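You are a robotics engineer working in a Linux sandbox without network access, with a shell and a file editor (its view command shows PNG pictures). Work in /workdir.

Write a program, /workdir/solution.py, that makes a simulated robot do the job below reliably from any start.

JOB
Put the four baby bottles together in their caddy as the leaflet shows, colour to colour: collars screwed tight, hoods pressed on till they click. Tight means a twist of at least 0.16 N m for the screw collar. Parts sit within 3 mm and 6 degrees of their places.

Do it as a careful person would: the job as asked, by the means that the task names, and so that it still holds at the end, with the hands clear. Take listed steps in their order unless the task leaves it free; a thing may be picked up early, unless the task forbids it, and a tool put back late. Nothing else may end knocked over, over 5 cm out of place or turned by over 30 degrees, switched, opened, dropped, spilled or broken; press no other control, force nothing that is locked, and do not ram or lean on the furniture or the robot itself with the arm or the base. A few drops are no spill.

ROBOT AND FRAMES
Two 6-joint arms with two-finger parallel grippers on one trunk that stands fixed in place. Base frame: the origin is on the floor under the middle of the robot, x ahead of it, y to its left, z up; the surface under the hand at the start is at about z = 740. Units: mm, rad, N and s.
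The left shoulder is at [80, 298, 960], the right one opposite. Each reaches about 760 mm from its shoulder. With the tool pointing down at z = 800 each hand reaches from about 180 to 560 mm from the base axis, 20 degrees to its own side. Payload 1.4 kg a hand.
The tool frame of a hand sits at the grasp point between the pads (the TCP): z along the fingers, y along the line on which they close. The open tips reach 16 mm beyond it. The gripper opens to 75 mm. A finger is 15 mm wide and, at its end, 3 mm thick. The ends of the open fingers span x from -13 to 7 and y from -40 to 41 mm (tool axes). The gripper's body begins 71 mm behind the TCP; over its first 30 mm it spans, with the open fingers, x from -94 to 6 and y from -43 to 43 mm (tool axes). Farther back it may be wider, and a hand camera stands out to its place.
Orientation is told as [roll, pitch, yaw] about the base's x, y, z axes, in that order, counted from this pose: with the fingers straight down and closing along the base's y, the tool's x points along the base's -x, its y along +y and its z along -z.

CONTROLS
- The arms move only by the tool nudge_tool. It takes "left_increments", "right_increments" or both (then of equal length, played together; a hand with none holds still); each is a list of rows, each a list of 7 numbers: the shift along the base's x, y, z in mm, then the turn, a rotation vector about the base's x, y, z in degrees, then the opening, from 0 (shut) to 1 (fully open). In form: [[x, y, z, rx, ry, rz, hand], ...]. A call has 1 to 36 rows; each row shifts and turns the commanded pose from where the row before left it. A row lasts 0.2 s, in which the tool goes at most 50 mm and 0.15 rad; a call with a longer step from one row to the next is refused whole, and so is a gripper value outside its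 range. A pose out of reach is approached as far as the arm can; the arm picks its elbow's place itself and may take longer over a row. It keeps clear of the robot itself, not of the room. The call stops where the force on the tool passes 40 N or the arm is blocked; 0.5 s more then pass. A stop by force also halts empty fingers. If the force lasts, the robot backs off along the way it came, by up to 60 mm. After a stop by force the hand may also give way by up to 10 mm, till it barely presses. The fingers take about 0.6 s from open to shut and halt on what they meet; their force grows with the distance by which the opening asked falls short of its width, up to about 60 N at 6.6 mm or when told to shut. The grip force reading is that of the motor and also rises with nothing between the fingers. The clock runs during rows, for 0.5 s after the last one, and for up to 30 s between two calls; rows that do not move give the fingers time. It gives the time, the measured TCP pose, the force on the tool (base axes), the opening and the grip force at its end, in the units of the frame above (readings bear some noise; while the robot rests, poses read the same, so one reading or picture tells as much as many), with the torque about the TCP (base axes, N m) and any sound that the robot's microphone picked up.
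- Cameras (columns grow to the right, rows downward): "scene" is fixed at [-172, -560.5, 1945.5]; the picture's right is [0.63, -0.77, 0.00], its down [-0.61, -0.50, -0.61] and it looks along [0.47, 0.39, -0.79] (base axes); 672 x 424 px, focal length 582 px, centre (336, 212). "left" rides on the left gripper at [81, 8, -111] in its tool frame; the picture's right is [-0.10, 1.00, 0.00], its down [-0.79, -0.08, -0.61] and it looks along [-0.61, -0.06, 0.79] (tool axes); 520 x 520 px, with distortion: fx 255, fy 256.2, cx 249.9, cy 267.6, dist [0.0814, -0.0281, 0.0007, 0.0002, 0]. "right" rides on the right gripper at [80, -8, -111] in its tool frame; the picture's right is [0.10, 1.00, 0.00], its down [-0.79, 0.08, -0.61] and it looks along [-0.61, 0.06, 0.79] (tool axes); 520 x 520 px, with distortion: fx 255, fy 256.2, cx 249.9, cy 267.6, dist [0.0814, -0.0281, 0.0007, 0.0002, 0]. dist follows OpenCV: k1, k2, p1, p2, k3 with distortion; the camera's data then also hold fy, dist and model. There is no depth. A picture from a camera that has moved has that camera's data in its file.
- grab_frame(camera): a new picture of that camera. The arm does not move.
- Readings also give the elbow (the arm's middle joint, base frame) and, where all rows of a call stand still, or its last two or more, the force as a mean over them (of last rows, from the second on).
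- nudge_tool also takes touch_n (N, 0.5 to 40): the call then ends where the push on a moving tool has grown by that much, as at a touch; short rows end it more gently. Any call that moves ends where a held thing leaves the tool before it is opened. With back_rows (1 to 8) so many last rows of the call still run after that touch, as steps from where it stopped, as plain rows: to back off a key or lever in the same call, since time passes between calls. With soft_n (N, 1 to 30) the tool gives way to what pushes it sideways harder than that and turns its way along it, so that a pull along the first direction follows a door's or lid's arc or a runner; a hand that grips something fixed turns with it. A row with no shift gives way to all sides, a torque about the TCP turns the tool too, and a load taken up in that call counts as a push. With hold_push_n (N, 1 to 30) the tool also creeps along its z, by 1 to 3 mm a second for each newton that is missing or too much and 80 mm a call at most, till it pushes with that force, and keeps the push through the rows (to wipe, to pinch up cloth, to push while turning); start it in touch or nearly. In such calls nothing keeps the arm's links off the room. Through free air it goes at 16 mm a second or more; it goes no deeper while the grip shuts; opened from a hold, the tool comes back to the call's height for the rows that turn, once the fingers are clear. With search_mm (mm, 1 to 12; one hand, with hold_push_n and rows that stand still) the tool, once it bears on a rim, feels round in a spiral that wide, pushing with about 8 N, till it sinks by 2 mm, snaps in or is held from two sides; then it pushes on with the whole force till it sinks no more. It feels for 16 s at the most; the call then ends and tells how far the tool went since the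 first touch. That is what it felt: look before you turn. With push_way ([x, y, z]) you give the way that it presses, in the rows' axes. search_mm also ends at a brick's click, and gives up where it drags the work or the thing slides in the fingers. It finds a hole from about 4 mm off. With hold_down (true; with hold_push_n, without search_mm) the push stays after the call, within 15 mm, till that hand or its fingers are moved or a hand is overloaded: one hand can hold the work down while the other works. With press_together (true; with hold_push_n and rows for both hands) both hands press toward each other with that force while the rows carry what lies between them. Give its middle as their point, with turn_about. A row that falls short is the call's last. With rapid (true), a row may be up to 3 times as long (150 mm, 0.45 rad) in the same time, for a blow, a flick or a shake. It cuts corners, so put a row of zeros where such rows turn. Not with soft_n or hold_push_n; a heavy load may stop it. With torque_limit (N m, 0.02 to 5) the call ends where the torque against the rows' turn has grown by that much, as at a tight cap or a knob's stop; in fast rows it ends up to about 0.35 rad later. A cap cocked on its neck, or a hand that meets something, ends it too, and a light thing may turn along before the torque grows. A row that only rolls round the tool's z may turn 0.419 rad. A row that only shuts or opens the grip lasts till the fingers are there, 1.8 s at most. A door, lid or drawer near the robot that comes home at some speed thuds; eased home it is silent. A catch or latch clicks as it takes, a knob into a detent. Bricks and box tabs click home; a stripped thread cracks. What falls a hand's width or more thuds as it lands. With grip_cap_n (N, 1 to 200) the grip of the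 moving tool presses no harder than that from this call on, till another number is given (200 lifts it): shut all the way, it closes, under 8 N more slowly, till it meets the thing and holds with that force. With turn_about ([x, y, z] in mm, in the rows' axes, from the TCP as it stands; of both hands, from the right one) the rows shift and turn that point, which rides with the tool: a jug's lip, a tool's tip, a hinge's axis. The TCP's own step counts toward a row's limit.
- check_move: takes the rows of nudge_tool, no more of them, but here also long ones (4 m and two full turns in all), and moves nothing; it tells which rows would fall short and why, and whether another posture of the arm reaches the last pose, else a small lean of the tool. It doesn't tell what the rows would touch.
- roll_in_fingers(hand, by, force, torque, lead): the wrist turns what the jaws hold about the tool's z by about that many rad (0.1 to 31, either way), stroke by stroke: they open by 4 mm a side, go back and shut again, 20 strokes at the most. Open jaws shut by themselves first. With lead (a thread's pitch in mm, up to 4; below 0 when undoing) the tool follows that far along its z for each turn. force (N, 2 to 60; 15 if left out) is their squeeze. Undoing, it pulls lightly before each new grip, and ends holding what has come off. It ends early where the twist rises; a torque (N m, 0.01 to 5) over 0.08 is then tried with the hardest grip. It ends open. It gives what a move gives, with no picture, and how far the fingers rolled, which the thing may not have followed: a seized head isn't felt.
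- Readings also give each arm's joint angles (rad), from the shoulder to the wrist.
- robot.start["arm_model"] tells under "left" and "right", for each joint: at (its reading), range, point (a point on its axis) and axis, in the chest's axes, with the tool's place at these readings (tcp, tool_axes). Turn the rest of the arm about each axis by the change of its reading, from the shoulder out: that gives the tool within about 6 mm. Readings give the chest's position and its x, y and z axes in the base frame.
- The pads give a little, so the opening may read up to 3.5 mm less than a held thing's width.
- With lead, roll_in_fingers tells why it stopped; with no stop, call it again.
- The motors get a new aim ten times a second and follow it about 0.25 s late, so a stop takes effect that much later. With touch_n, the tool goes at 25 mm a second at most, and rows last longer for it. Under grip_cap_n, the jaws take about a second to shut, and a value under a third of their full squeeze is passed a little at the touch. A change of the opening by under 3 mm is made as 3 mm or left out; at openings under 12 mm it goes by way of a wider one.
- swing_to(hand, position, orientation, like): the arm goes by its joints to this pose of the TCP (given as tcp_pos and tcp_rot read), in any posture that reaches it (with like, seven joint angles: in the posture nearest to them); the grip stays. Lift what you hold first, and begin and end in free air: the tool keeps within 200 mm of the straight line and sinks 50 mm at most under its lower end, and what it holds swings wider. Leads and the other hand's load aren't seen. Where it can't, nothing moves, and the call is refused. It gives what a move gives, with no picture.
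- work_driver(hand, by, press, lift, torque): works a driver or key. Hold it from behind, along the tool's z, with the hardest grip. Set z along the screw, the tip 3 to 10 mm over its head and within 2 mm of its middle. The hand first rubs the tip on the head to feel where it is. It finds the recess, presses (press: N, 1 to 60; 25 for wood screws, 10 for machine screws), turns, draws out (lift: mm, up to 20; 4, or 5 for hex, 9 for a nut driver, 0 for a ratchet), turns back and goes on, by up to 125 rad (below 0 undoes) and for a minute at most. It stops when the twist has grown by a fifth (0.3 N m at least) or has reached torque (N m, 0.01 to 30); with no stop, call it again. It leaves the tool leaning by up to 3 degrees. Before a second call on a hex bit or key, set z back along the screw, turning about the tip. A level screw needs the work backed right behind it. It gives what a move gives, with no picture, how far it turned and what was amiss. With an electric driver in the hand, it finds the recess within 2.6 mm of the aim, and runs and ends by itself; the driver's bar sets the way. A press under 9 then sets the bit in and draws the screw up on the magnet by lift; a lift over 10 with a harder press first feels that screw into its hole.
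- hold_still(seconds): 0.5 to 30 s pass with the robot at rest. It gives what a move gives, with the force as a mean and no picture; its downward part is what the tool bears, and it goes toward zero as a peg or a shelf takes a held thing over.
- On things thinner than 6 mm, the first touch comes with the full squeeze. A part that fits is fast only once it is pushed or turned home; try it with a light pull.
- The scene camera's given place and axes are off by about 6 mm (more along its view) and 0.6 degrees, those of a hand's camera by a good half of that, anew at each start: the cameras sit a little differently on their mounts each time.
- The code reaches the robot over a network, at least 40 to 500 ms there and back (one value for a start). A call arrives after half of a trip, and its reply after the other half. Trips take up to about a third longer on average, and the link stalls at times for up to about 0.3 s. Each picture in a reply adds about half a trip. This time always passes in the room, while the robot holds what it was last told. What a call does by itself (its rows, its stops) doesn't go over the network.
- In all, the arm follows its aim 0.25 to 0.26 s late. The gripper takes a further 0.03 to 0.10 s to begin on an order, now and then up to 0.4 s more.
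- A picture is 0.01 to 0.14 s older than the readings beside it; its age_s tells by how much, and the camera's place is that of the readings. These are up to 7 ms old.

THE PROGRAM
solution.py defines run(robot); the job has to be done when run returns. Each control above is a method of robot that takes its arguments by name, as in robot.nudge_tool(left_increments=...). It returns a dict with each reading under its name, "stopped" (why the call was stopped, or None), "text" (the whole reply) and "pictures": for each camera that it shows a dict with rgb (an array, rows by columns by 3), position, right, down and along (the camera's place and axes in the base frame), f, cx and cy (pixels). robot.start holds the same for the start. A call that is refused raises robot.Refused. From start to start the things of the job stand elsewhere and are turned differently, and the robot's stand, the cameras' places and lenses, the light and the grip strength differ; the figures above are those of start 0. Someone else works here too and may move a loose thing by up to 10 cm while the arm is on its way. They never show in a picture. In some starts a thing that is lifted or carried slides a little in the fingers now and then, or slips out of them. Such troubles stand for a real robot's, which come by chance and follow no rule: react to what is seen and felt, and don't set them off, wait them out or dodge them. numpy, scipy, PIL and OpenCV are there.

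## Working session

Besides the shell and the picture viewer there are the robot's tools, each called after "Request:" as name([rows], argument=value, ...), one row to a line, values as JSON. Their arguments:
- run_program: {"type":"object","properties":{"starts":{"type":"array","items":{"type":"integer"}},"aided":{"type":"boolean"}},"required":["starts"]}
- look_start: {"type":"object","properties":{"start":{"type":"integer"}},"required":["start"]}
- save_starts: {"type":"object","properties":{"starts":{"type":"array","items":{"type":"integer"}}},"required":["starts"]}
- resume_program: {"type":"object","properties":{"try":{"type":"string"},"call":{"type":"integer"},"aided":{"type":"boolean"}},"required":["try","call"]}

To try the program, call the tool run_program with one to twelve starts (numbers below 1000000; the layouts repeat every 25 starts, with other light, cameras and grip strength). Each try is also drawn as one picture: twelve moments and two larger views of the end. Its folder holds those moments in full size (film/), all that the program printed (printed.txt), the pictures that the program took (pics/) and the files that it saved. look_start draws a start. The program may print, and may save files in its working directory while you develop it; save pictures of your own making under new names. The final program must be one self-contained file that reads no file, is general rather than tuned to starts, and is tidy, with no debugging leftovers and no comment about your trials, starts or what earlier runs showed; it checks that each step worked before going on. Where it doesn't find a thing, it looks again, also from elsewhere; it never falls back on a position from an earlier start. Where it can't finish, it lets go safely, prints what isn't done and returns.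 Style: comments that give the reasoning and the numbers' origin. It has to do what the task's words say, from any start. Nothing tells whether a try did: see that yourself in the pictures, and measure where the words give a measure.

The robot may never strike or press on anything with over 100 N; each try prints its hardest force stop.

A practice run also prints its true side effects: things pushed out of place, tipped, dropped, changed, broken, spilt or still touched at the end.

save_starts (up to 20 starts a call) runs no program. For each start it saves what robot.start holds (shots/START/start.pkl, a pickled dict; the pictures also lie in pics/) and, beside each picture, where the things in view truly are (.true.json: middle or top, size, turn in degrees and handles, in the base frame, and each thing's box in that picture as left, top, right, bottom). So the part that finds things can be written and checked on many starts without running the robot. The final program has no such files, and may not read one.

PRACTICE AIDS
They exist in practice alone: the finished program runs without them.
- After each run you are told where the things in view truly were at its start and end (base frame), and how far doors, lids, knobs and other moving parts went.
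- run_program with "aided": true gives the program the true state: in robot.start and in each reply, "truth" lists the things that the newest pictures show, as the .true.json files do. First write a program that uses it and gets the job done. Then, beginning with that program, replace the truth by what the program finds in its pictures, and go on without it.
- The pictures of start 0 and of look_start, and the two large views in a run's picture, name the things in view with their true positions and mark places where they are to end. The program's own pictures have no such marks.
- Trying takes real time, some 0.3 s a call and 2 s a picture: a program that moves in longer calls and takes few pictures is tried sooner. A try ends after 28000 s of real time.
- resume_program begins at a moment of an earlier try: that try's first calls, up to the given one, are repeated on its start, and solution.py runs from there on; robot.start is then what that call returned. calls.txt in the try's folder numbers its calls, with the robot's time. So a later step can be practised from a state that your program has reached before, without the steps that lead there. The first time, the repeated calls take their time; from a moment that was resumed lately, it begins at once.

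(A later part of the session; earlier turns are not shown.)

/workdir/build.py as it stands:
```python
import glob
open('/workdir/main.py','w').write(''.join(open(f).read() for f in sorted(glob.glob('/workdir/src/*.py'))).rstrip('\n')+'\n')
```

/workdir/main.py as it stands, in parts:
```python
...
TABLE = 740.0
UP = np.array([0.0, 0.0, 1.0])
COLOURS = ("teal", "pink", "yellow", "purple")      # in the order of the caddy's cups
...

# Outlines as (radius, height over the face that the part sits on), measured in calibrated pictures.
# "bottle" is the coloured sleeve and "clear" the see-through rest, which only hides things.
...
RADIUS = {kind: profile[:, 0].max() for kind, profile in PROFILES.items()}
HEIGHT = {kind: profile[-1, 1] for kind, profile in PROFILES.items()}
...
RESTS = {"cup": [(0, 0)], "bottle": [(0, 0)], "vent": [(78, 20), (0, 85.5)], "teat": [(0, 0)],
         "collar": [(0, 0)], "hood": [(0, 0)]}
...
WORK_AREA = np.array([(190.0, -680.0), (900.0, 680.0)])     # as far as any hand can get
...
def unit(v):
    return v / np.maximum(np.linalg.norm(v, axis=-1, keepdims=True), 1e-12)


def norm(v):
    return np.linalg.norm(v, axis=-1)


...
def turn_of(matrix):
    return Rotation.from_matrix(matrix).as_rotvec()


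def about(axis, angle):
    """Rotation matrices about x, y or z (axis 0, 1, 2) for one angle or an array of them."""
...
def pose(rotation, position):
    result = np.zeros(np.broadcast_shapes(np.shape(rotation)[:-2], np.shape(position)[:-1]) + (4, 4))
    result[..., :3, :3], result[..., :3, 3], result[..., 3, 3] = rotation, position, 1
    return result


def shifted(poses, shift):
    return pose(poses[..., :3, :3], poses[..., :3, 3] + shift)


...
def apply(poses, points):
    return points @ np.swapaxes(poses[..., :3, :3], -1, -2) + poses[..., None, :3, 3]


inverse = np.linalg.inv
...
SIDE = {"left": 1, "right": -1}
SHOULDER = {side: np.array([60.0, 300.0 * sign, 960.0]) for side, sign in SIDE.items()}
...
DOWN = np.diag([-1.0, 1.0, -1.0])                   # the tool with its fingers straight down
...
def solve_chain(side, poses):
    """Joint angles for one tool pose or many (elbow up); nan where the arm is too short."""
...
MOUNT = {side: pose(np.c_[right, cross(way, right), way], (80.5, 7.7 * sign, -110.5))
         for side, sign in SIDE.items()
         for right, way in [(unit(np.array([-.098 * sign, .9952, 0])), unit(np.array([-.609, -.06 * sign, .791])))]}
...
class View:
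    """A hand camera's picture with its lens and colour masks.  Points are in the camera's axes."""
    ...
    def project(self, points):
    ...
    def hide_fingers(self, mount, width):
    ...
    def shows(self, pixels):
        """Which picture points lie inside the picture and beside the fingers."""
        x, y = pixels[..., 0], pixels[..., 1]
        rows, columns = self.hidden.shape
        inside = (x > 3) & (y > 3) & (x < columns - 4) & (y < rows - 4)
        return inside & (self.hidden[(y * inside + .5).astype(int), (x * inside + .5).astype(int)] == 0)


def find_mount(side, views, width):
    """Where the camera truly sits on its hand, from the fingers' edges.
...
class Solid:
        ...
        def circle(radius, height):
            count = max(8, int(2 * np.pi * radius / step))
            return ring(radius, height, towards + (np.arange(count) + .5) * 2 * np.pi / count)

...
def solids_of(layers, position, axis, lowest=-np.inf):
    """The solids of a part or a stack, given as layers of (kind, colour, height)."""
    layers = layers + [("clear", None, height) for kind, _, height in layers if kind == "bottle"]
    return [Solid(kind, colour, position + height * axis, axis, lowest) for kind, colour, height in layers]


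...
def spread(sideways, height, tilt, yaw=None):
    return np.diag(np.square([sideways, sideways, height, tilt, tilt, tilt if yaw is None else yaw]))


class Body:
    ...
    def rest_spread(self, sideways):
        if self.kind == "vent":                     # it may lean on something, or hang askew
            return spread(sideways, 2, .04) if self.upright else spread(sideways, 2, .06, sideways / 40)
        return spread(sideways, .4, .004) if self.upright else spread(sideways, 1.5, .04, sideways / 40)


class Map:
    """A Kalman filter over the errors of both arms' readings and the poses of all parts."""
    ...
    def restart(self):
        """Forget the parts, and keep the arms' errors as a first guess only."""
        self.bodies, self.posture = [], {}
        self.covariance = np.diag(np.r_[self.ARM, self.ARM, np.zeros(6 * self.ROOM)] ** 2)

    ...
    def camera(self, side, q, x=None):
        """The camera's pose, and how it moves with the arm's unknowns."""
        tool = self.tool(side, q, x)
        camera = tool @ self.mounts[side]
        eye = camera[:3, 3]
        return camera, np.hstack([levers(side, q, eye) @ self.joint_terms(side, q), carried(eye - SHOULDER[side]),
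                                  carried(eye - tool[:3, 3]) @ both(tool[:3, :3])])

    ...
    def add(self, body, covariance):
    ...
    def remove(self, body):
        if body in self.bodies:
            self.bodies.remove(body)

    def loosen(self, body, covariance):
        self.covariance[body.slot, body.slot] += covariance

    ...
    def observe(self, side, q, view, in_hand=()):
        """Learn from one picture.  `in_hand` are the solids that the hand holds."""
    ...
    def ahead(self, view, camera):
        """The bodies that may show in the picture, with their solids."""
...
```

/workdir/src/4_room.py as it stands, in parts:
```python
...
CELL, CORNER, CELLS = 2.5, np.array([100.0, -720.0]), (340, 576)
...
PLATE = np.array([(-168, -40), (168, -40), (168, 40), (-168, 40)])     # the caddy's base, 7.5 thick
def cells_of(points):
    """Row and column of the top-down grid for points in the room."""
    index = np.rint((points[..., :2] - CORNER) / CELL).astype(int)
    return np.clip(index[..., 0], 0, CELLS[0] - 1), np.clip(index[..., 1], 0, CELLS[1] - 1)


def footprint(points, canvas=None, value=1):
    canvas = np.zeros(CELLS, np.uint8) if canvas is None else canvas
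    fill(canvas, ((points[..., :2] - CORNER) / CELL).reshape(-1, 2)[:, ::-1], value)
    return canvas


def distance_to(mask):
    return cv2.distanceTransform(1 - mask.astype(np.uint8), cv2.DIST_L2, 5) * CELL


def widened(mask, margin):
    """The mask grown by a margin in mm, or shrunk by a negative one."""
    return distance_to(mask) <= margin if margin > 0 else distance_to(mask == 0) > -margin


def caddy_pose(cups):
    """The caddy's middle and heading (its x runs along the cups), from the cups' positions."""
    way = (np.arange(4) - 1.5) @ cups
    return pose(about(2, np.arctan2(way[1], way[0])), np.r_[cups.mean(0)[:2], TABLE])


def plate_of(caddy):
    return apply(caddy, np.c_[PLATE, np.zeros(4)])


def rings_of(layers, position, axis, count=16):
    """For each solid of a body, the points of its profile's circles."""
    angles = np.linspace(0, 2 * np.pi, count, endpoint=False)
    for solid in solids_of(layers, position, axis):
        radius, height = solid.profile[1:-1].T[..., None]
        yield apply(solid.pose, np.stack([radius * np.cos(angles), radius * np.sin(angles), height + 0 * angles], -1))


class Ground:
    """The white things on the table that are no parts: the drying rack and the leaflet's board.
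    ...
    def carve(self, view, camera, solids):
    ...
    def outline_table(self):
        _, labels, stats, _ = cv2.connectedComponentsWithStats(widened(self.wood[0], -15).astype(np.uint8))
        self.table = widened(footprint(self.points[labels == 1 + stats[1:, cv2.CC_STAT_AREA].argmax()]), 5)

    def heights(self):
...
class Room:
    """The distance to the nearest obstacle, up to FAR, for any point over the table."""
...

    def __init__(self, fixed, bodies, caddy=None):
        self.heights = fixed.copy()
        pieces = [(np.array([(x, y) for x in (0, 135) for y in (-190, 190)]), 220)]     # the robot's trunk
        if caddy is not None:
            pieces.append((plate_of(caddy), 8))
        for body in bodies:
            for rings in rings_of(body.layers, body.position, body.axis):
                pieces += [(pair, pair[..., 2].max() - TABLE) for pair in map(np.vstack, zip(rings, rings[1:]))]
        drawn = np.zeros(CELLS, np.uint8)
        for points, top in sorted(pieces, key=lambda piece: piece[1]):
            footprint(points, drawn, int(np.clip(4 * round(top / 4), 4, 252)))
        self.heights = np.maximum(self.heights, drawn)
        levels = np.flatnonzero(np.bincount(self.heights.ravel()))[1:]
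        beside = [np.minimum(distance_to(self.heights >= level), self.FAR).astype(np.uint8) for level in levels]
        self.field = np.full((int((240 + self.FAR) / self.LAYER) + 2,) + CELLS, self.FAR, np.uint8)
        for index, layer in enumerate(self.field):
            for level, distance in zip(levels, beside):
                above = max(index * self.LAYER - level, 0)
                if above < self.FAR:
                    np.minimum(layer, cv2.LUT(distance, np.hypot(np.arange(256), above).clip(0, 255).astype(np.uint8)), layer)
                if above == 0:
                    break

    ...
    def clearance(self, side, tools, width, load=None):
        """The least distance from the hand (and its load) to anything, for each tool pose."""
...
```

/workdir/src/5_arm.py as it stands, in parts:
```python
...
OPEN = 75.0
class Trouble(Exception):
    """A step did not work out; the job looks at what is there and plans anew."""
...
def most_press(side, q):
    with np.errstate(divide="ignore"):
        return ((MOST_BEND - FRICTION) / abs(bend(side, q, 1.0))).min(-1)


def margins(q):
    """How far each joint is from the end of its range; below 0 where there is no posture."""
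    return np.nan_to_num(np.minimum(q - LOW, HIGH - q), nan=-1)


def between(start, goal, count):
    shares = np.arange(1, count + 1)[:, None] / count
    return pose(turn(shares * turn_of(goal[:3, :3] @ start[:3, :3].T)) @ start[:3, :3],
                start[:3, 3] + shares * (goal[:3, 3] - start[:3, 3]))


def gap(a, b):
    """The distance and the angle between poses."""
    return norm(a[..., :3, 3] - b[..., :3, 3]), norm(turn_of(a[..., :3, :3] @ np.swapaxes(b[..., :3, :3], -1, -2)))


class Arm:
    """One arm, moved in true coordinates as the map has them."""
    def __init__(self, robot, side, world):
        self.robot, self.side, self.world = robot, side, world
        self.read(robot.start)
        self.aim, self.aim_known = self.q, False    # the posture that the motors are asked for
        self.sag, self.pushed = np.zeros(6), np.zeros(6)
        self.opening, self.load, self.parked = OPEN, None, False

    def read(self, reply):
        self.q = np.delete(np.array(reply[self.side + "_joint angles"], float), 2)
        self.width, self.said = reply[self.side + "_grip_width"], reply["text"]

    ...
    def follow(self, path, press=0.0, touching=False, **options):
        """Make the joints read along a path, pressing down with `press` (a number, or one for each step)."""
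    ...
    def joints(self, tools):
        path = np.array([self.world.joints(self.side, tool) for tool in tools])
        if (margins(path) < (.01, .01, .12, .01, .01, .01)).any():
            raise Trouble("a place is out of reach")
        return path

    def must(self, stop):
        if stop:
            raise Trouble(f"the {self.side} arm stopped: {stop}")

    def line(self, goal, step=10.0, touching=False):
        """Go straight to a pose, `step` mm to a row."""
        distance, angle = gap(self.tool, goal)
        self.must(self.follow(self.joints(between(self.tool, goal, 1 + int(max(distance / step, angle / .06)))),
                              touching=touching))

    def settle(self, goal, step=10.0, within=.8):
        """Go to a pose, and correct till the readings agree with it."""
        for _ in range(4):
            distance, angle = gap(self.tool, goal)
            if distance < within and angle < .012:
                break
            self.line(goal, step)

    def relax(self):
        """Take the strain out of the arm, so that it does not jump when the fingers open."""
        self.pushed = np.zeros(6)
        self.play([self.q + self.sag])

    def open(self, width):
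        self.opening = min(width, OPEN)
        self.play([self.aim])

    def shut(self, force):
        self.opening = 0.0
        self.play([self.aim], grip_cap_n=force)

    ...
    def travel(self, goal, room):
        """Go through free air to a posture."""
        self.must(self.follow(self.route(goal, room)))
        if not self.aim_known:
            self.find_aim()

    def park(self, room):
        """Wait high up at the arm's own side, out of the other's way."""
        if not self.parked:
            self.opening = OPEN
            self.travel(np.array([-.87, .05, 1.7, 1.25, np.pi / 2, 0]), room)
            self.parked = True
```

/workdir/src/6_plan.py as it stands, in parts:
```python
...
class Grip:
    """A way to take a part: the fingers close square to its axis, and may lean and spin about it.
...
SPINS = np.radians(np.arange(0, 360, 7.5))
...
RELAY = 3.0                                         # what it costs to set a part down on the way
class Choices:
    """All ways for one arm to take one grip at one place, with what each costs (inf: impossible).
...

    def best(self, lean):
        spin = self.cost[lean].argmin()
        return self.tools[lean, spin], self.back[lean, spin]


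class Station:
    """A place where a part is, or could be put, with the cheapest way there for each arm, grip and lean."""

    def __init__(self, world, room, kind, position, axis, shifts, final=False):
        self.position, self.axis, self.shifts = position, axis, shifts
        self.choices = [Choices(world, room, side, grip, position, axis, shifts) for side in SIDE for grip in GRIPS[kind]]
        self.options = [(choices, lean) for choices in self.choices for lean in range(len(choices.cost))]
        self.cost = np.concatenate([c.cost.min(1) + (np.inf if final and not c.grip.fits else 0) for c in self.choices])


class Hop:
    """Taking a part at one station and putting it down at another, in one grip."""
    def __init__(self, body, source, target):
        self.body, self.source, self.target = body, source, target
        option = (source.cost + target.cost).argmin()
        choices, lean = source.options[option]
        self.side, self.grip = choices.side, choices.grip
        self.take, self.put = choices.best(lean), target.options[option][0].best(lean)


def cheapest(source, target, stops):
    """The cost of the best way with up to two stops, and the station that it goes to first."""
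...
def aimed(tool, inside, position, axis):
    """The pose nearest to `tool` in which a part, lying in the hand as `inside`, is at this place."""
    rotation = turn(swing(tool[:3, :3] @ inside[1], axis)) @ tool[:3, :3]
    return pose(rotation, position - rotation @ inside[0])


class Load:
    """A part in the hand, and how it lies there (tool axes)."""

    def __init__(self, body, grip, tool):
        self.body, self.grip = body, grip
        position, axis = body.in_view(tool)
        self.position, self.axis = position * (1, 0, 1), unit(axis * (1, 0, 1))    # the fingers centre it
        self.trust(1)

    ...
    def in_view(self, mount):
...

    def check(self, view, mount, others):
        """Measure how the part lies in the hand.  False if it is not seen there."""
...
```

View /workdir/tmp/a.png

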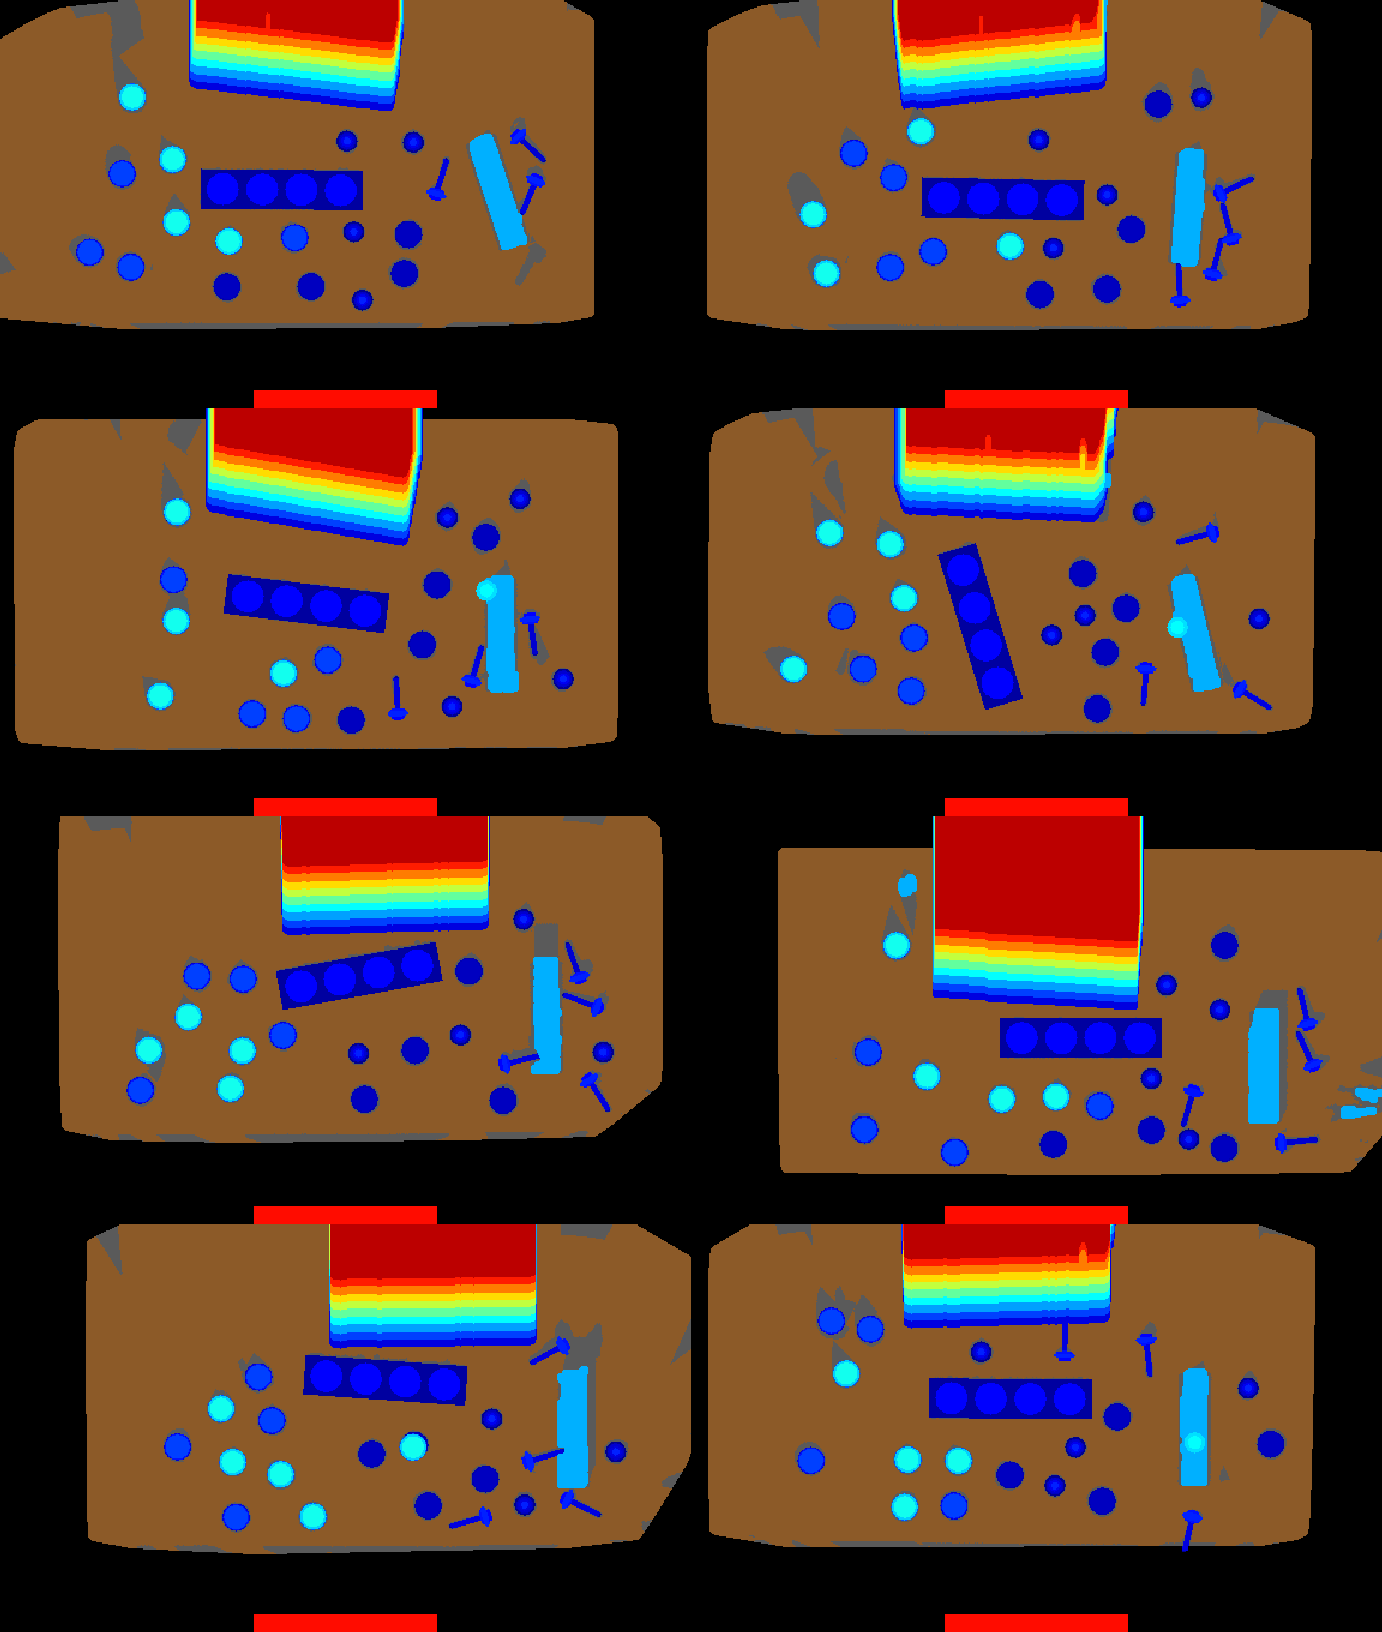

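```bash
cd /workdir && cat > src/7_bench.py <<'E'

# --------------------------------------------------------------------------- looking and fetching

def lookout(side, heading, reach, height, tilt, roll):
    """The posture for a hand so far from its shoulder, leant outward and rolled (degrees; arrays too)."""
    heading, tilt, roll = np.radians([SIDE[side] * heading, tilt, SIDE[side] * roll])
    facing = about(2, heading)
    place = SHOULDER[side] * (1, 1, 0) + facing[..., 0] * np.expand_dims(reach, -1) + UP * np.expand_dims(height, -1)
    return solve_chain(side, pose(facing @ about(1, -tilt) @ about(2, roll) @ DOWN, place))


# A near and a far arc of overlapping pictures cover all that an arm can reach.
SWEEP = [(35, 230, 960, 0, 0), (-10, 230, 960, 0, 20), (-50, 300, 995, 0, 0), (-50, 420, 980, 10, -30),
         (-25, 490, 960, 20, 30), (-10, 360, 990, 5, -50), (10, 470, 960, 20, -20), (30, 420, 980, 10, 40)]
LOOKOUTS = np.reshape(np.meshgrid(np.arange(-60, 49, 18), (250, 330, 410, 490), 990, (0, 15, 30), np.arange(-90, 91, 45)), (5, -1))
LATTICE = np.stack(np.meshgrid(*(np.arange(a, b, 25) for a, b in WORK_AREA.T), TABLE + 15), -1).reshape(-1, 3)

# For each kind: the height of its seat over the cup's foot (a bottle) or the bottle's (the rest);
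# the rise from which it goes straight down; and the rise just short of the first touch.
SEATS = {"bottle": (8.0, 37, 29), "vent": (100.0, 91, 11), "teat": (100.0, 25, 13),
         "collar": (95.0, 57, 12), "hood": (102.0, 50, 9)}


class Bench:
    """The table as the robot knows it, and how a part is found, taken and put down."""

    def __init__(self, robot):
        self.robot, self.world, self.ground = robot, Map(dict(MOUNT)), Ground()
        self.arms = {side: Arm(robot, side, self.world) for side in SIDE}
        self.fixed = np.full(CELLS, 110, np.uint8)  # till the table is known, a bottle may stand anywhere
        self.cups, self.lenses = {}, {}
        self.doubt = np.ones(len(LATTICE))          # how likely an unknown part is at each lattice point
        self.shunned = []                           # tool poses that led to trouble

    def caddy(self):
        return caddy_pose(np.array([self.cups[colour].position for colour in COLOURS]))

    def room(self, *without):
        bodies = [body for body in self.world.bodies if body not in without]
        return Room(self.fixed, bodies, self.caddy() if self.cups else None, self.shunned)

    def use(self, side):
        """The arm of this side, with the other one out of its way."""
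        for arm in self.arms.values():
            if arm.side != side and not arm.parked:
                arm.park(self.room())
        return self.arms[side]

    # ---- looking

    def picture(self, arm):
        return View(self.robot.grab_frame(camera=arm.side)["pictures"][arm.side])

    def look(self, arm):
        view, mount, held = self.picture(arm), self.world.mounts[arm.side], []
        view.hide_fingers(mount, arm.width)
        if arm.load:
            arm.load.check(view, mount, self.solids(arm.side, arm.q, view))
            held = solids_of(arm.load.body.layers, *arm.load.in_view(mount))
        self.world.observe(arm.side, arm.q, view, held)
        self.ground.carve(view, self.world.camera(arm.side, arm.q)[0], held + self.solids(arm.side, arm.q, view))
        return view

    def solids(self, side, q, view):
        return [solid for solids in self.world.ahead(view, self.world.camera(side, q)[0]).values() for solid in solids]

    def sees(self, body):
        return body in self.world.bodies and body.last == self.world.looks

    def in_sight(self, side, postures, points, room):
        """Which points (columns) the camera shows in each posture (rows)."""
        view, cameras = self.lenses[side], self.world.tool(side, postures) @ self.world.mounts[side]
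        own, eyes = apply(inverse(cameras), points), cameras[:, None, :3, 3]
        seen = view.shows(view.project(own)) & (own[..., 2] > 30) & (norm(own) < 480)
        for height in (35, 55, 75, 100):
            share = (TABLE + height - points[:, 2:]) / (eyes[..., 2:] - points[:, 2:])
            seen &= (room.heights[cells_of(points + share * (eyes - points))] < height) | (share[..., 0] < 0)
        return seen

    def survey(self):
        """Sweep both cameras over the table, and learn the cameras' mounts and the arms' errors."""
        shots, room = [], self.room()
        for side in SIDE:
            arm = self.use(side)
            for view in SWEEP:
                arm.travel(lookout(side, *view), room)
                shots.append((side, arm.q, self.picture(arm)))
            views = [view for _, _, view in shots[-len(SWEEP):]]
            self.world.mounts[side], self.lenses[side] = find_mount(side, views, arm.width), views[0]
            for view in views:
                view.hide_fingers(self.world.mounts[side], arm.width)
        for _ in range(2):                          # the first pass only finds the arms' errors
            self.world.restart()
            for shot in shots:
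                self.world.observe(*shot)
        for side, q, view in shots:
            self.ground.carve(view, self.world.camera(side, q)[0], self.solids(side, q, view))
        self.ground.outline_table()
        self.fixed = self.ground.heights()
        self.doubt *= self.ground.table[cells_of(LATTICE)]
        room = self.room()
        for side, q, _ in shots:
            self.doubt[self.in_sight(side, q[None], LATTICE, room)[0]] *= .3

    def suspect(self, place):
        """A part is gone from here.  It is most likely near: others move things by 10 cm at the most."""
        near = np.exp(-(norm(LATTICE[:, :2] - place[:2]) / 110) ** 2)
        self.doubt = np.maximum(self.doubt, (.03 + near) * self.ground.table[cells_of(LATTICE)])

    def search(self, found, least=0, most=14):
        """Look from wherever most is still to be seen, till `found()` holds."""
        for count in range(most):
            if count >= least and found():
                return True
            room, offers = self.room(), []
            unsure = [b.position + HEIGHT[b.kind] * UP for b in self.world.bodies if b.seen < 2]
            points = np.vstack([LATTICE, *unsure])
            weights = np.r_[self.doubt, np.full(len(unsure), 20 * self.doubt.max())]
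            for side, arm in self.arms.items():
                postures = lookout(side, *LOOKOUTS)
                postures = postures[(margins(postures) > (.1, .1, .3, .1, .1, .1)).all(1)]
                postures = postures[room.clearance(side, self.world.tool(side, postures), OPEN) >= 25]
                seen = self.in_sight(side, postures, points, room)
                gain = seen @ weights / (3 + abs(postures - arm.q).max(1) + arm.parked) * (abs(postures - arm.q).max(1) > .15)
                offers.append((gain.max(), side, postures[gain.argmax()], seen[gain.argmax(), :len(LATTICE)]))
            _, side, posture, seen = max(offers, key=lambda offer: offer[0])
            arm = self.use(side)
            arm.opening = OPEN
            arm.travel(posture, room)
            self.look(arm)
            self.doubt[seen] *= .3
        return found()

    def loose(self, kind, colour=None):
        """The parts of a kind that are not yet in place and were seen twice, the latest first."""
        bodies = [b for b in self.world.bodies if b.kind == kind and colour in (None, b.colour) and b.seen >= 2
                  and (kind == "cup" or not b.placed)]
        return sorted(bodies, key=lambda body: -body.last)

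    # ---- planning

    def beneath(self, position):
        """The cup at this place with all that is in it."""
        return [b for b in self.world.bodies if b.placed and norm((b.position - position)[:2]) < 25]

    def way_out(self, body):
        """The shifts that get a part free of what it lies in or under."""
        if self.beneath(body.position):
            return [SEATS[body.kind][1] * UP]
        if body.kind != "vent":
            return [20 * UP]
        if body.upright:                            # it hangs in the rack, or leans on it
            return [45 * body.axis, 90 * body.axis]
        tube, flat = body.position - np.outer(np.arange(20, 80, 5), body.axis), unit(body.axis * (1, 1, 0))
        out = next((out for out in range(0, 70, 10) if not self.fixed[cells_of(tube + out * flat)].any()), 70)
        return [out * flat + 2 * UP, out * flat + 20 * UP] if out else [20 * UP]

    def source(self, body):
        room = self.room(body, *self.beneath(body.position))
        return Station(self.world, room, body.kind, body.position, body.axis, self.way_out(body))

    def stops(self, body, barred=None):
        """Free places on the table where this part could be set down; a vent in any of 8 ways."""
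        room = self.room(body)
        free = distance_to((room.heights > 0) | widened(~self.ground.table, 25) | (False if barred is None else barred))
        places = [(x, y, TABLE) for x in range(250, 640, 15) for y in range(-570, 571, 15)]
        places = np.array([p for p in places if min(norm((p - s)[:2]) for s in SHOULDER.values()) < 580])
        # Room for the part and the fingers; the more and the nearer the middle, where both arms get, the better.
        room_left = free[cells_of(places)] - RADIUS[body.kind]
        order = np.argsort(-np.minimum(room_left, 45) + abs(places[:, 1]) / 20 + abs(places[:, 0] - 360) / 20)
        chosen = []
        for place in places[order[room_left[order] > 14]]:
            if len(chosen) < 18 and all(norm(place - other) > 55 for other in chosen):
                chosen.append(place)
        tilt, height = RESTS[body.kind][0]
        stations = []
        for place in chosen:
            for heading in np.arange(8 if tilt else 1) * np.pi / 4:
                axis = about(2, heading) @ about(1, np.radians(tilt)) @ UP
                position = place + height * UP + 15 * axis * (1, 1, 0)
                if not tilt or min(free[cells_of(position)] - 30, free[cells_of(position - 76 * axis)] - 15) > 0:
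                    stations.append(Station(self.world, room, body.kind, position, axis, [20 * UP]))
        return stations

    # ---- taking and putting

    def approach(self, arm, body, tool, back):
        """Bring the fingers round a part, looking on the way, as someone may move it.  Gives the pose reached."""
        inside, planned, glimpses = body.in_view(tool), body.position, 0
        arm.travel(arm.joints([shifted(tool, back)])[0], self.room())
        arm.back = back
        # The last look is from 3 mm higher on the part, where a small error meets neither table nor flange.
        for shift in (None, .5 * back + 3 * body.axis, 3 * body.axis):
            if shift is not None:
                arm.settle(shifted(tool, shift), within=.8 + norm(shift) / 20)
            self.look(arm)
            glimpses += self.sees(body)
            if body not in self.world.bodies or norm(body.position - planned) > 15 or shift is not None and not glimpses:
                if not glimpses and not body.placed:
                    self.world.remove(body)
                self.suspect(planned)
                raise Trouble(f"the {body.colour} {body.kind} is not where it was")
            tool = aimed(tool, inside, body.position, body.axis)
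        arm.settle(tool, 4)
        return tool

    def take(self, arm, hop):
        body, grip = hop.body, hop.grip
        arm.opening = grip.opening
        self.approach(arm, body, *hop.take)
        arm.shut(grip.force)
        if abs(arm.width - grip.width) > 4:
            self.world.loosen(body, body.rest_spread(8))
            self.shunned.append(hop.take[0])
            raise Trouble(f"the fingers closed to {arm.width:.0f} mm on the {body.colour} {body.kind}")
        arm.load, start = Load(body, hop, arm.tool), arm.tool
        self.world.remove(body)
        arm.back = hop.source.shifts[-1]
        for shift in hop.source.shifts:
            arm.line(shifted(start, shift), 6)
        arm.back = None
        self.look(arm)

    def put(self, arm, station, tool, back):
        """Set the part in the hand down at a station, which may be a seat that the map keeps track of."""
        load, base = arm.load, station.base
        rise, near = SEATS[load.body.kind][1:] if base else (20, 6)

        def goal(over):
            position = base.position + SEATS[load.body.kind][0] * UP if base else station.position
            return aimed(tool, load.inside, position + over * UP, station.axis)

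        arm.travel(arm.joints([goal(rise + 6)])[0], self.room())
        self.look(arm)
        arm.settle(goal(rise), within=1.5)
        arm.back = rise * UP
        arm.settle(goal(near), 6)
        for _ in range(3 if base else 0):
            self.look(arm)
            if gap(arm.tool, goal(near))[0] < 1:
                break
            arm.settle(goal(near), 4, .6)
        # Aiming 2.5 mm past the seat presses with about 1 N.  A part that catches on a rim is led round a small circle.
        for aside in [0] + [2.5 * about(2, angle)[0] for angle in np.arange(6) * np.pi / 3] + [0]:
            arm.line(shifted(goal(-2.5), aside), 3, touching=True)
            if arm.tool[2, 3] - goal(0)[2, 3] < 2 or not base:
                break
        else:
            raise Trouble(f"the {load.body.colour} {load.body.kind} does not go down on its seat")
        arm.relax()
        body, arm.load = load.body, None
        body.position = apply(arm.tool, load.position[None])[0]
        body.position[2], body.axis = body.position[2] - arm.tool[2, 3] + goal(0)[2, 3], station.axis
        body.seen, body.missed = 1, 0
        self.world.add(body, spread(2, 2, .04) if base else body.rest_spread(4))
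        arm.open(load.grip.opening)
        start = arm.tool
        arm.back = back
        arm.line(shifted(start, .15 * back + 3 * station.axis), 4)
        arm.line(shifted(start, back))
        arm.back = None
        self.look(arm)
        if not self.sees(body):
            self.suspect(body.position)

    def carry(self, body, source, target):
        hop = Hop(body, source, target)
        arm = self.use(hop.side)
        self.take(arm, hop)
        self.put(arm, target, *hop.put)

    def set_aside(self, body, barred):
        source, stops = self.source(body), self.stops(body, barred)
        costs = [(source.cost + stop.cost).min() for stop in stops]
        if min(costs, default=np.inf) == np.inf:
            raise Trouble(f"the {body.colour} {body.kind} is in the way and cannot be moved")
        self.carry(body, source, stops[np.argmin(costs)])

    def recover(self):
        """After trouble: draw the hands back, and leave them empty."""
        for arm in self.arms.values():
            if arm.load and abs(arm.width - arm.load.grip.width) > 7:
                arm.load = None
                self.suspect(arm.tool[:3, 3])
            if not arm.load and not arm.opening:
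                arm.relax()
                arm.open(arm.width + 14)
            back, arm.back = arm.back, None
            if back is not None:
                arm.ease(back)
            if arm.load:
                self.look(arm)
                stop = min(self.stops(arm.load.body), key=lambda stop: stop.cost[arm.load.option])
                self.put(arm, stop, *stop.best(arm.load.option))
E
cat > src/8_job.py <<'E'

# --------------------------------------------------------------------------- the job

CUP = Grip(13, (-24, 66), 75, 64.2, 50)
BAND = Grip(3, (-24, 48), 68, 52.5, 45)             # the collar's knurled band
STEP = Grip(13.3, (-24, 48), 62, 47, 60)            # its narrower top, where the pads bear on the shoulder
TIPS = Grip(47.4, (-12, 48), 0, 0, 10, 16)          # shut fingers on the hood's flat top
CLOCKWISE = -np.radians(np.arange(0, 360, 4))
TIGHT, CLICKED = 89.5, 100.5                        # heights over the bottle's foot of a collar and a hood that are home
STEPS = ("bottle", "vent", "teat", "collar", "hood")


class Job(Bench):
    """The leaflet's steps."""

    def __init__(self, robot):
        super().__init__(robot)
        self.stacks, self.done = {}, {colour: [] for colour in COLOURS}
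        self.home = None                            # where the caddy was found

    def open_seats(self, kind):
        return [colour for colour in COLOURS if kind not in self.done[colour]]

    def parts(self, kind):
        """One loose part for each open seat of this kind, as far as they are known."""
        if kind in ("vent", "teat"):
            return self.loose(kind)[:len(self.open_seats(kind))]
        return [body for colour in self.open_seats(kind) for body in self.loose(kind, colour)[:1]]

    def complete(self, *kinds):
        return all(len(self.parts(kind)) == len(self.open_seats(kind)) for kind in kinds)

    def attempt(self, step, *arguments, tries=8):
        """Repeat a step till it says that it is done."""
        while tries:
            try:
                self.recover()
                if step(*arguments):
                    return
            except Trouble as trouble:
                print(f"Trying again: {trouble}.")
                tries -= 1
        raise Trouble("too many tries went wrong")

    def find_all(self):
        self.search(lambda: self.complete("cup", *STEPS), least=3)
        if not self.complete("cup"):
            raise Trouble("the caddy was not found")
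        self.cups = {cup.colour: cup for cup in self.parts("cup")}
        self.home = self.caddy()
        footprint(plate_of(self.home), self.ground.plates)
        self.fixed = self.ground.heights()
        return True

    # ---- the caddy

    def caddy_move(self):
        """A slide that brings the cups near enough to press on, and the parts that stand in its way.

        A bottle spins in its cup unless it is pressed down with some 24 N, which an arm gives up to
        550 mm from its shoulder.  The caddy stays within 42 mm and 25 degrees of its place.
        """
        caddy, cups = self.caddy(), np.array([cup.position for cup in self.cups.values()])
        shifts = [(x, y, 0) for x in range(-42, 1, 6) for y in range(-42, 43, 6) if np.hypot(x, y) <= 42]
        goals = np.array([caddy] + [pose(about(2, angle) @ self.home[:3, :3], self.home[:3, 3] + shift)
                                    for shift in shifts for angle in np.radians(np.arange(-24, 25, 2))])
        moved = apply(goals @ inverse(caddy), cups)
        far = np.min([norm(moved[..., :2] - shoulder[:2]) for shoulder in SHOULDER.values()], 0).max(1)
        slide = norm(moved - cups).max(1)
        cost = np.maximum(far - 500, 0) + 2 * np.maximum(far - 535, 0) + .1 * slide + 12 * (slide > 1)
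        fixed = distance_to(self.fixed > 0)
        others = {b: np.vstack(list(rings_of(b.layers, b.position, b.axis))).reshape(-1, 3)
                  for b in self.world.bodies if not b.placed}
        rim = np.vstack([np.linspace(a, b, 12) for a, b in zip(PLATE, np.roll(PLATE, 1, 0))]) @ np.eye(2, 3)
        best = cost[0], caddy, []
        for index in np.argsort(cost):
            if cost[index] >= best[0]:
                break
            way = between(caddy, goals[index], 4)
            if fixed[cells_of(apply(way, rim))].min() < min(10, fixed[cells_of(apply(caddy, rim))].min()):
                continue
            blockers = [b for b, points in others.items()
                        if (abs(apply(inverse(way), points)[..., :2]) < PLATE.max(0) + 8).all(-1).any()]
            total = cost[index] + sum(3 if b.kind == "bottle" else 8 for b in blockers)
            if total < best[0]:
                best = total, goals[index], blockers
        return best[1:]

    def bring_caddy(self):
        caddy, (goal, blockers) = self.caddy(), self.caddy_move()
        if np.array_equal(goal, caddy):
            return True
        if blockers:
            swept = footprint(np.vstack([plate_of(caddy), plate_of(goal)]))
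            self.set_aside(min(blockers, key=lambda body: self.source(body).cost.min()), widened(swept, 12))
            return False
        motion, offers = goal @ inverse(caddy), []
        after = self.room(*self.cups.values())
        for cup in self.cups.values():
            before, end = self.room(cup), apply(motion, cup.position[None])[0]
            for side in SIDE:
                here = Choices(self.world, before, side, CUP, cup.position, UP)
                there = Choices(self.world, after, side, CUP, end, UP, spins=SPINS + turn_of(motion[:3, :3])[2])
                cost = here.cost + there.cost + norm(cup.position - caddy[:3, 3]) / 60
                best = np.unravel_index(cost.argmin(), cost.shape)
                offers.append((cost[best], side, cup, here.tools[best], here.back[best], there.back[best]))
        cost, side, cup, tool, back, away = min(offers, key=lambda offer: offer[0])
        if cost == np.inf:
            return True
        arm = self.use(side)
        arm.opening = CUP.opening
        self.approach(arm, cup, tool, back)
        arm.shut(CUP.force)
        if abs(arm.width - CUP.width) > 4:
            raise Trouble("the caddy is not in the fingers")
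        start = arm.tool
        try:
            arm.settle(motion @ start, 4, 2)
        finally:
            moved = arm.tool @ inverse(start)
            for each in self.cups.values():
                each.position = np.r_[apply(moved, each.position[None])[0, :2], each.position[2]]
                self.world.loosen(each, spread(5, 0, 0))
            footprint(plate_of(self.caddy()), self.ground.plates)
        arm.relax()
        arm.open(CUP.opening)
        self.look(arm)
        arm.line(shifted(arm.tool, away))
        arm.back = None
        self.look(arm)
        return False

    # ---- the parts

    def base(self, kind, colour):
        return self.cups[colour] if kind == "bottle" else self.stacks[colour]

    def seat(self, kind, colour):
        base, (height, rise, _) = self.base(kind, colour), SEATS[kind]
        room = self.room(*self.beneath(base.position), *self.lying_on(kind, colour))
        return Station(self.world, room, kind, base.position + height * UP, UP, [rise / 2 * UP, (rise + 6) * UP], base)

    def lying_on(self, kind, colour):
        place = self.base(kind, colour).position + SEATS[kind][0] * UP
        return [b for b in self.loose(kind) if norm(b.position - place) < 20]

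    def seated(self, body, colour):
        """Whether a part is on its seat, by the task's 3 mm and 6 degrees less what the cameras may err."""
        off = body.position - self.base(body.kind, colour).position - SEATS[body.kind][0] * UP
        lowest = -8 if body.kind == "collar" else -3.5
        return norm(off[:2]) < 2.7 and lowest < off[2] < 2 and body.axis[2] > np.cos(np.radians(5))

    def merge(self, body, colour, height):
        """From now on the part is one body with its bottle.  What it hides is no longer looked for."""
        self.done[colour].append(body.kind)
        if body.kind == "bottle":
            body.placed, self.stacks[colour] = True, body
            return
        self.world.remove(body)
        hidden, stack = {"teat": "vent", "hood": "teat"}.get(body.kind), self.stacks[colour]
        stack.layers = [layer for layer in stack.layers if layer[0] != hidden] + [(body.kind, body.colour, height)]

    def fit(self, kind):
        """One move towards having a part of this kind on each bottle.  True once all four are there."""
        for colour in self.open_seats(kind):
            for body in self.lying_on(kind, colour):
                if self.seated(body, colour):
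                    finish = {"collar": self.screw, "hood": self.click}.get(kind)
                    self.merge(body, colour, finish(body) if finish else SEATS[kind][0])
                    return False
        colours = self.open_seats(kind)
        if not colours:
            return True
        if not self.complete(kind):
            if not self.search(lambda: self.complete(kind)):
                raise Trouble(f"a {kind} is missing")
            return False
        bodies = self.parts(kind)
        sources, seats = [self.source(body) for body in bodies], [self.seat(kind, colour) for colour in colours]
        fitting = np.array([[body.colour in (colour, "blue", "tan") and self.lying_on(kind, colour) in ([], [body])
                             for colour in colours] for body in bodies])
        for stops in ([], None):
            if stops is None:
                stops = self.stops(bodies[0])
            ways = [[cheapest(source, seat, stops) for seat in seats] for source in sources]
            costs = np.array([[way[0] for way in row] for row in ways])
            pairs = zip(*linear_sum_assignment(np.where(fitting, np.minimum(costs, 60 if stops else 3 * RELAY), 1000)))
            row, column = min(pairs, key=lambda pair: costs[pair])
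            if costs[row, column] < 2 * RELAY:
                break
        if costs[row, column] == np.inf:
            self.make_room(bodies[row], seats[column])
        else:
            self.carry(bodies[row], sources[row], ways[row][column][1])
        return False

    def make_room(self, body, seat):
        """Set aside the neighbour without which a part is cheapest to take, or its seat to reach."""
        raise Trouble(f"there is no way to bring the {body.colour} {body.kind}")

    # ---- screwing and pressing

    def stroke(self, collar, grip, presses, least):
        """The arm, lean and spins of the longest clockwise stroke under the hardest of these presses."""
        room = self.room(collar, *self.beneath(collar.position))
        both_arms = [Choices(self.world, room, side, grip, collar.position, UP, spins=CLOCKWISE) for side in SIDE]
        for press in presses:
            offers = []
            for choices in both_arms:
                able = (choices.cost < 5) & (most_press(choices.side, choices.q) >= press)
                for lean, row in enumerate(able):
                    runs, _ = ndimage.label(np.r_[row, row])
                    for run, in ndimage.find_objects(runs):
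                        spins = np.arange(run.start, run.stop) % len(row)
                        spins = spins[max(0, len(spins) - 46) // 2:][:46]
                        if len(spins) > least / 4:
                            offers.append((len(spins) - 3 * choices.cost[lean, spins].mean(), choices, lean, spins))
            if offers:
                return (*max(offers, key=lambda offer: offer[0])[1:], press)
        raise Trouble(f"no arm can turn the {collar.colour} collar")

    def twist(self, arm, collar, grip, lean, spins, press, lift=0.0, **options):
        """One stroke: shut, press, turn, let go.  Gives why the turn stopped, if it did."""
        def tools():
            return grip.tools(collar.position + lift * UP, UP, CLOCKWISE[spins])[lean]

        arm.line_through(tools()[::-2])
        self.look(arm)
        for _ in range(4):
            arm.settle(tools()[0], 4)
            arm.shut(grip.force)
            wrong = arm.width - grip.width
            if abs(wrong) < 2.5:
                break
            arm.open(grip.opening)                  # the collar narrows upward, so the width tells the height
            lift += 1.2 * np.sign(wrong)
        else:
            raise Trouble(f"the {collar.colour} collar is not rightly in the fingers")
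        path = arm.joints(tools() @ inverse(tools()[0]) @ arm.tool)
        arm.must(arm.follow([path[0]] * 4, np.linspace(0, press, 5)[1:]))
        stop = arm.follow(path[1:], press, **options)
        if not stop:
            arm.follow([path[-1]] * 3, np.linspace(press, 0, 4)[1:], touching=True)
            arm.relax()
        arm.open(grip.opening)
        self.world.loosen(collar, spread(1, 1, .005))
        self.world.loosen(self.stacks[collar.colour], spread(1, 0, 0))
        return stop

    def screw(self, collar):
        return TIGHT

    def click(self, hood):
        return CLICKED

    def work(self):
        self.survey()
        self.attempt(self.find_all, tries=2)
        self.attempt(self.bring_caddy)
        for kind in STEPS:
            self.attempt(self.fit, kind)


def run(robot):
    job = Job(robot)
    try:
        job.work()
    except (Trouble, robot.Refused) as trouble:
        print(f"Giving up: {trouble}.")
    for colour in COLOURS:
        missing = [kind for kind in STEPS if kind not in job.done[colour]]
        if missing:
            print(f"Not done on the {colour} bottle: {', '.join(missing)}.")
E
python3 - <<'E'
import re
p='/workdir/src/6_plan.py';s=open(p).read()
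s=s.replace('''    def __init__(self, world, room, kind, position, axis, shifts, final=False):
        self.position, self.axis, self.shifts = position, axis, shifts
''','''    def __init__(self, world, room, kind, position, axis, shifts, base=None):
        self.position, self.axis, self.shifts = position, axis, shifts
        self.base = base                            # the cup or bottle, if this is a seat
''')
s=s.replace('''(np.inf if final and not c.grip.fits else 0) for c in self.choices])
''','''(np.inf if base and not c.grip.fits else 0) for c in self.choices])

    def best(self, option):
        """The tool's pose, and the shift that takes it clear of the part."""
        choices, lean = self.options[option]
        spin = choices.cost[lean].argmin()
        return choices.tools[lean, spin], choices.back[lean, spin]
''')
s=s.replace('''
    def best(self, lean):
        spin = self.cost[lean].argmin()
        return self.tools[lean, spin], self.back[lean, spin]
''','''        for tool in room.shunned:
            distance, angle = gap(tools, tool)
            self.cost[index] += 3 * ((distance < 25) & (angle < .4))
''')
s=s.replace('''        option = (source.cost + target.cost).argmin()
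        choices, lean = source.options[option]
        self.side, self.grip = choices.side, choices.grip
        self.take, self.put = choices.best(lean), target.options[option][0].best(lean)
''','''        self.option = (source.cost + target.cost).argmin()
        choices, _ = source.options[self.option]
        self.side, self.grip = choices.side, choices.grip
        self.take, self.put = source.best(self.option), target.best(self.option)
''')
s=s.replace('''    def __init__(self, body, grip, tool):
        self.body, self.grip = body, grip
''','''    def __init__(self, body, hop, tool):
        self.body, self.grip, self.option = body, hop.grip, hop.option
''')
open(p,'w').write(s)
p='/workdir/src/4_room.py';s=open(p).read()
s=s.replace('''    def __init__(self, fixed, bodies, caddy=None):
        self.heights = fixed.copy()
''','''    def __init__(self, fixed, bodies, caddy, shunned):
        self.shunned = shunned
''').replace("self.heights = np.maximum(self.heights, drawn)","self.heights = np.maximum(fixed, drawn)")
open(p,'w').write(s)
p='/workdir/src/5_arm.py';s=open(p).read()
s=s.replace('''        self.opening, self.load, self.parked = OPEN, None, False
''','''        self.opening, self.load, self.parked = OPEN, None, False
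        self.back = None                            # the way out, while the fingers are round something
''')
s=s.replace('''    def relax(self):''','''    def ease(self, shift):
        """Go by a shift, or by as much of it as the arm can."""
        path = np.array([self.world.joints(self.side, tool) for tool in between(self.tool, shifted(self.tool, shift), 10)])
        path = path[np.cumprod((margins(path) > (.01, .01, .12, .01, .01, .01)).all(1)) > 0]
        if len(path):
            self.follow(path, touching=True)

    def relax(self):''')
open(p,'w').write(s)
E
python3 build.py; python3 -c "import main"
```

```text
(no output)
```

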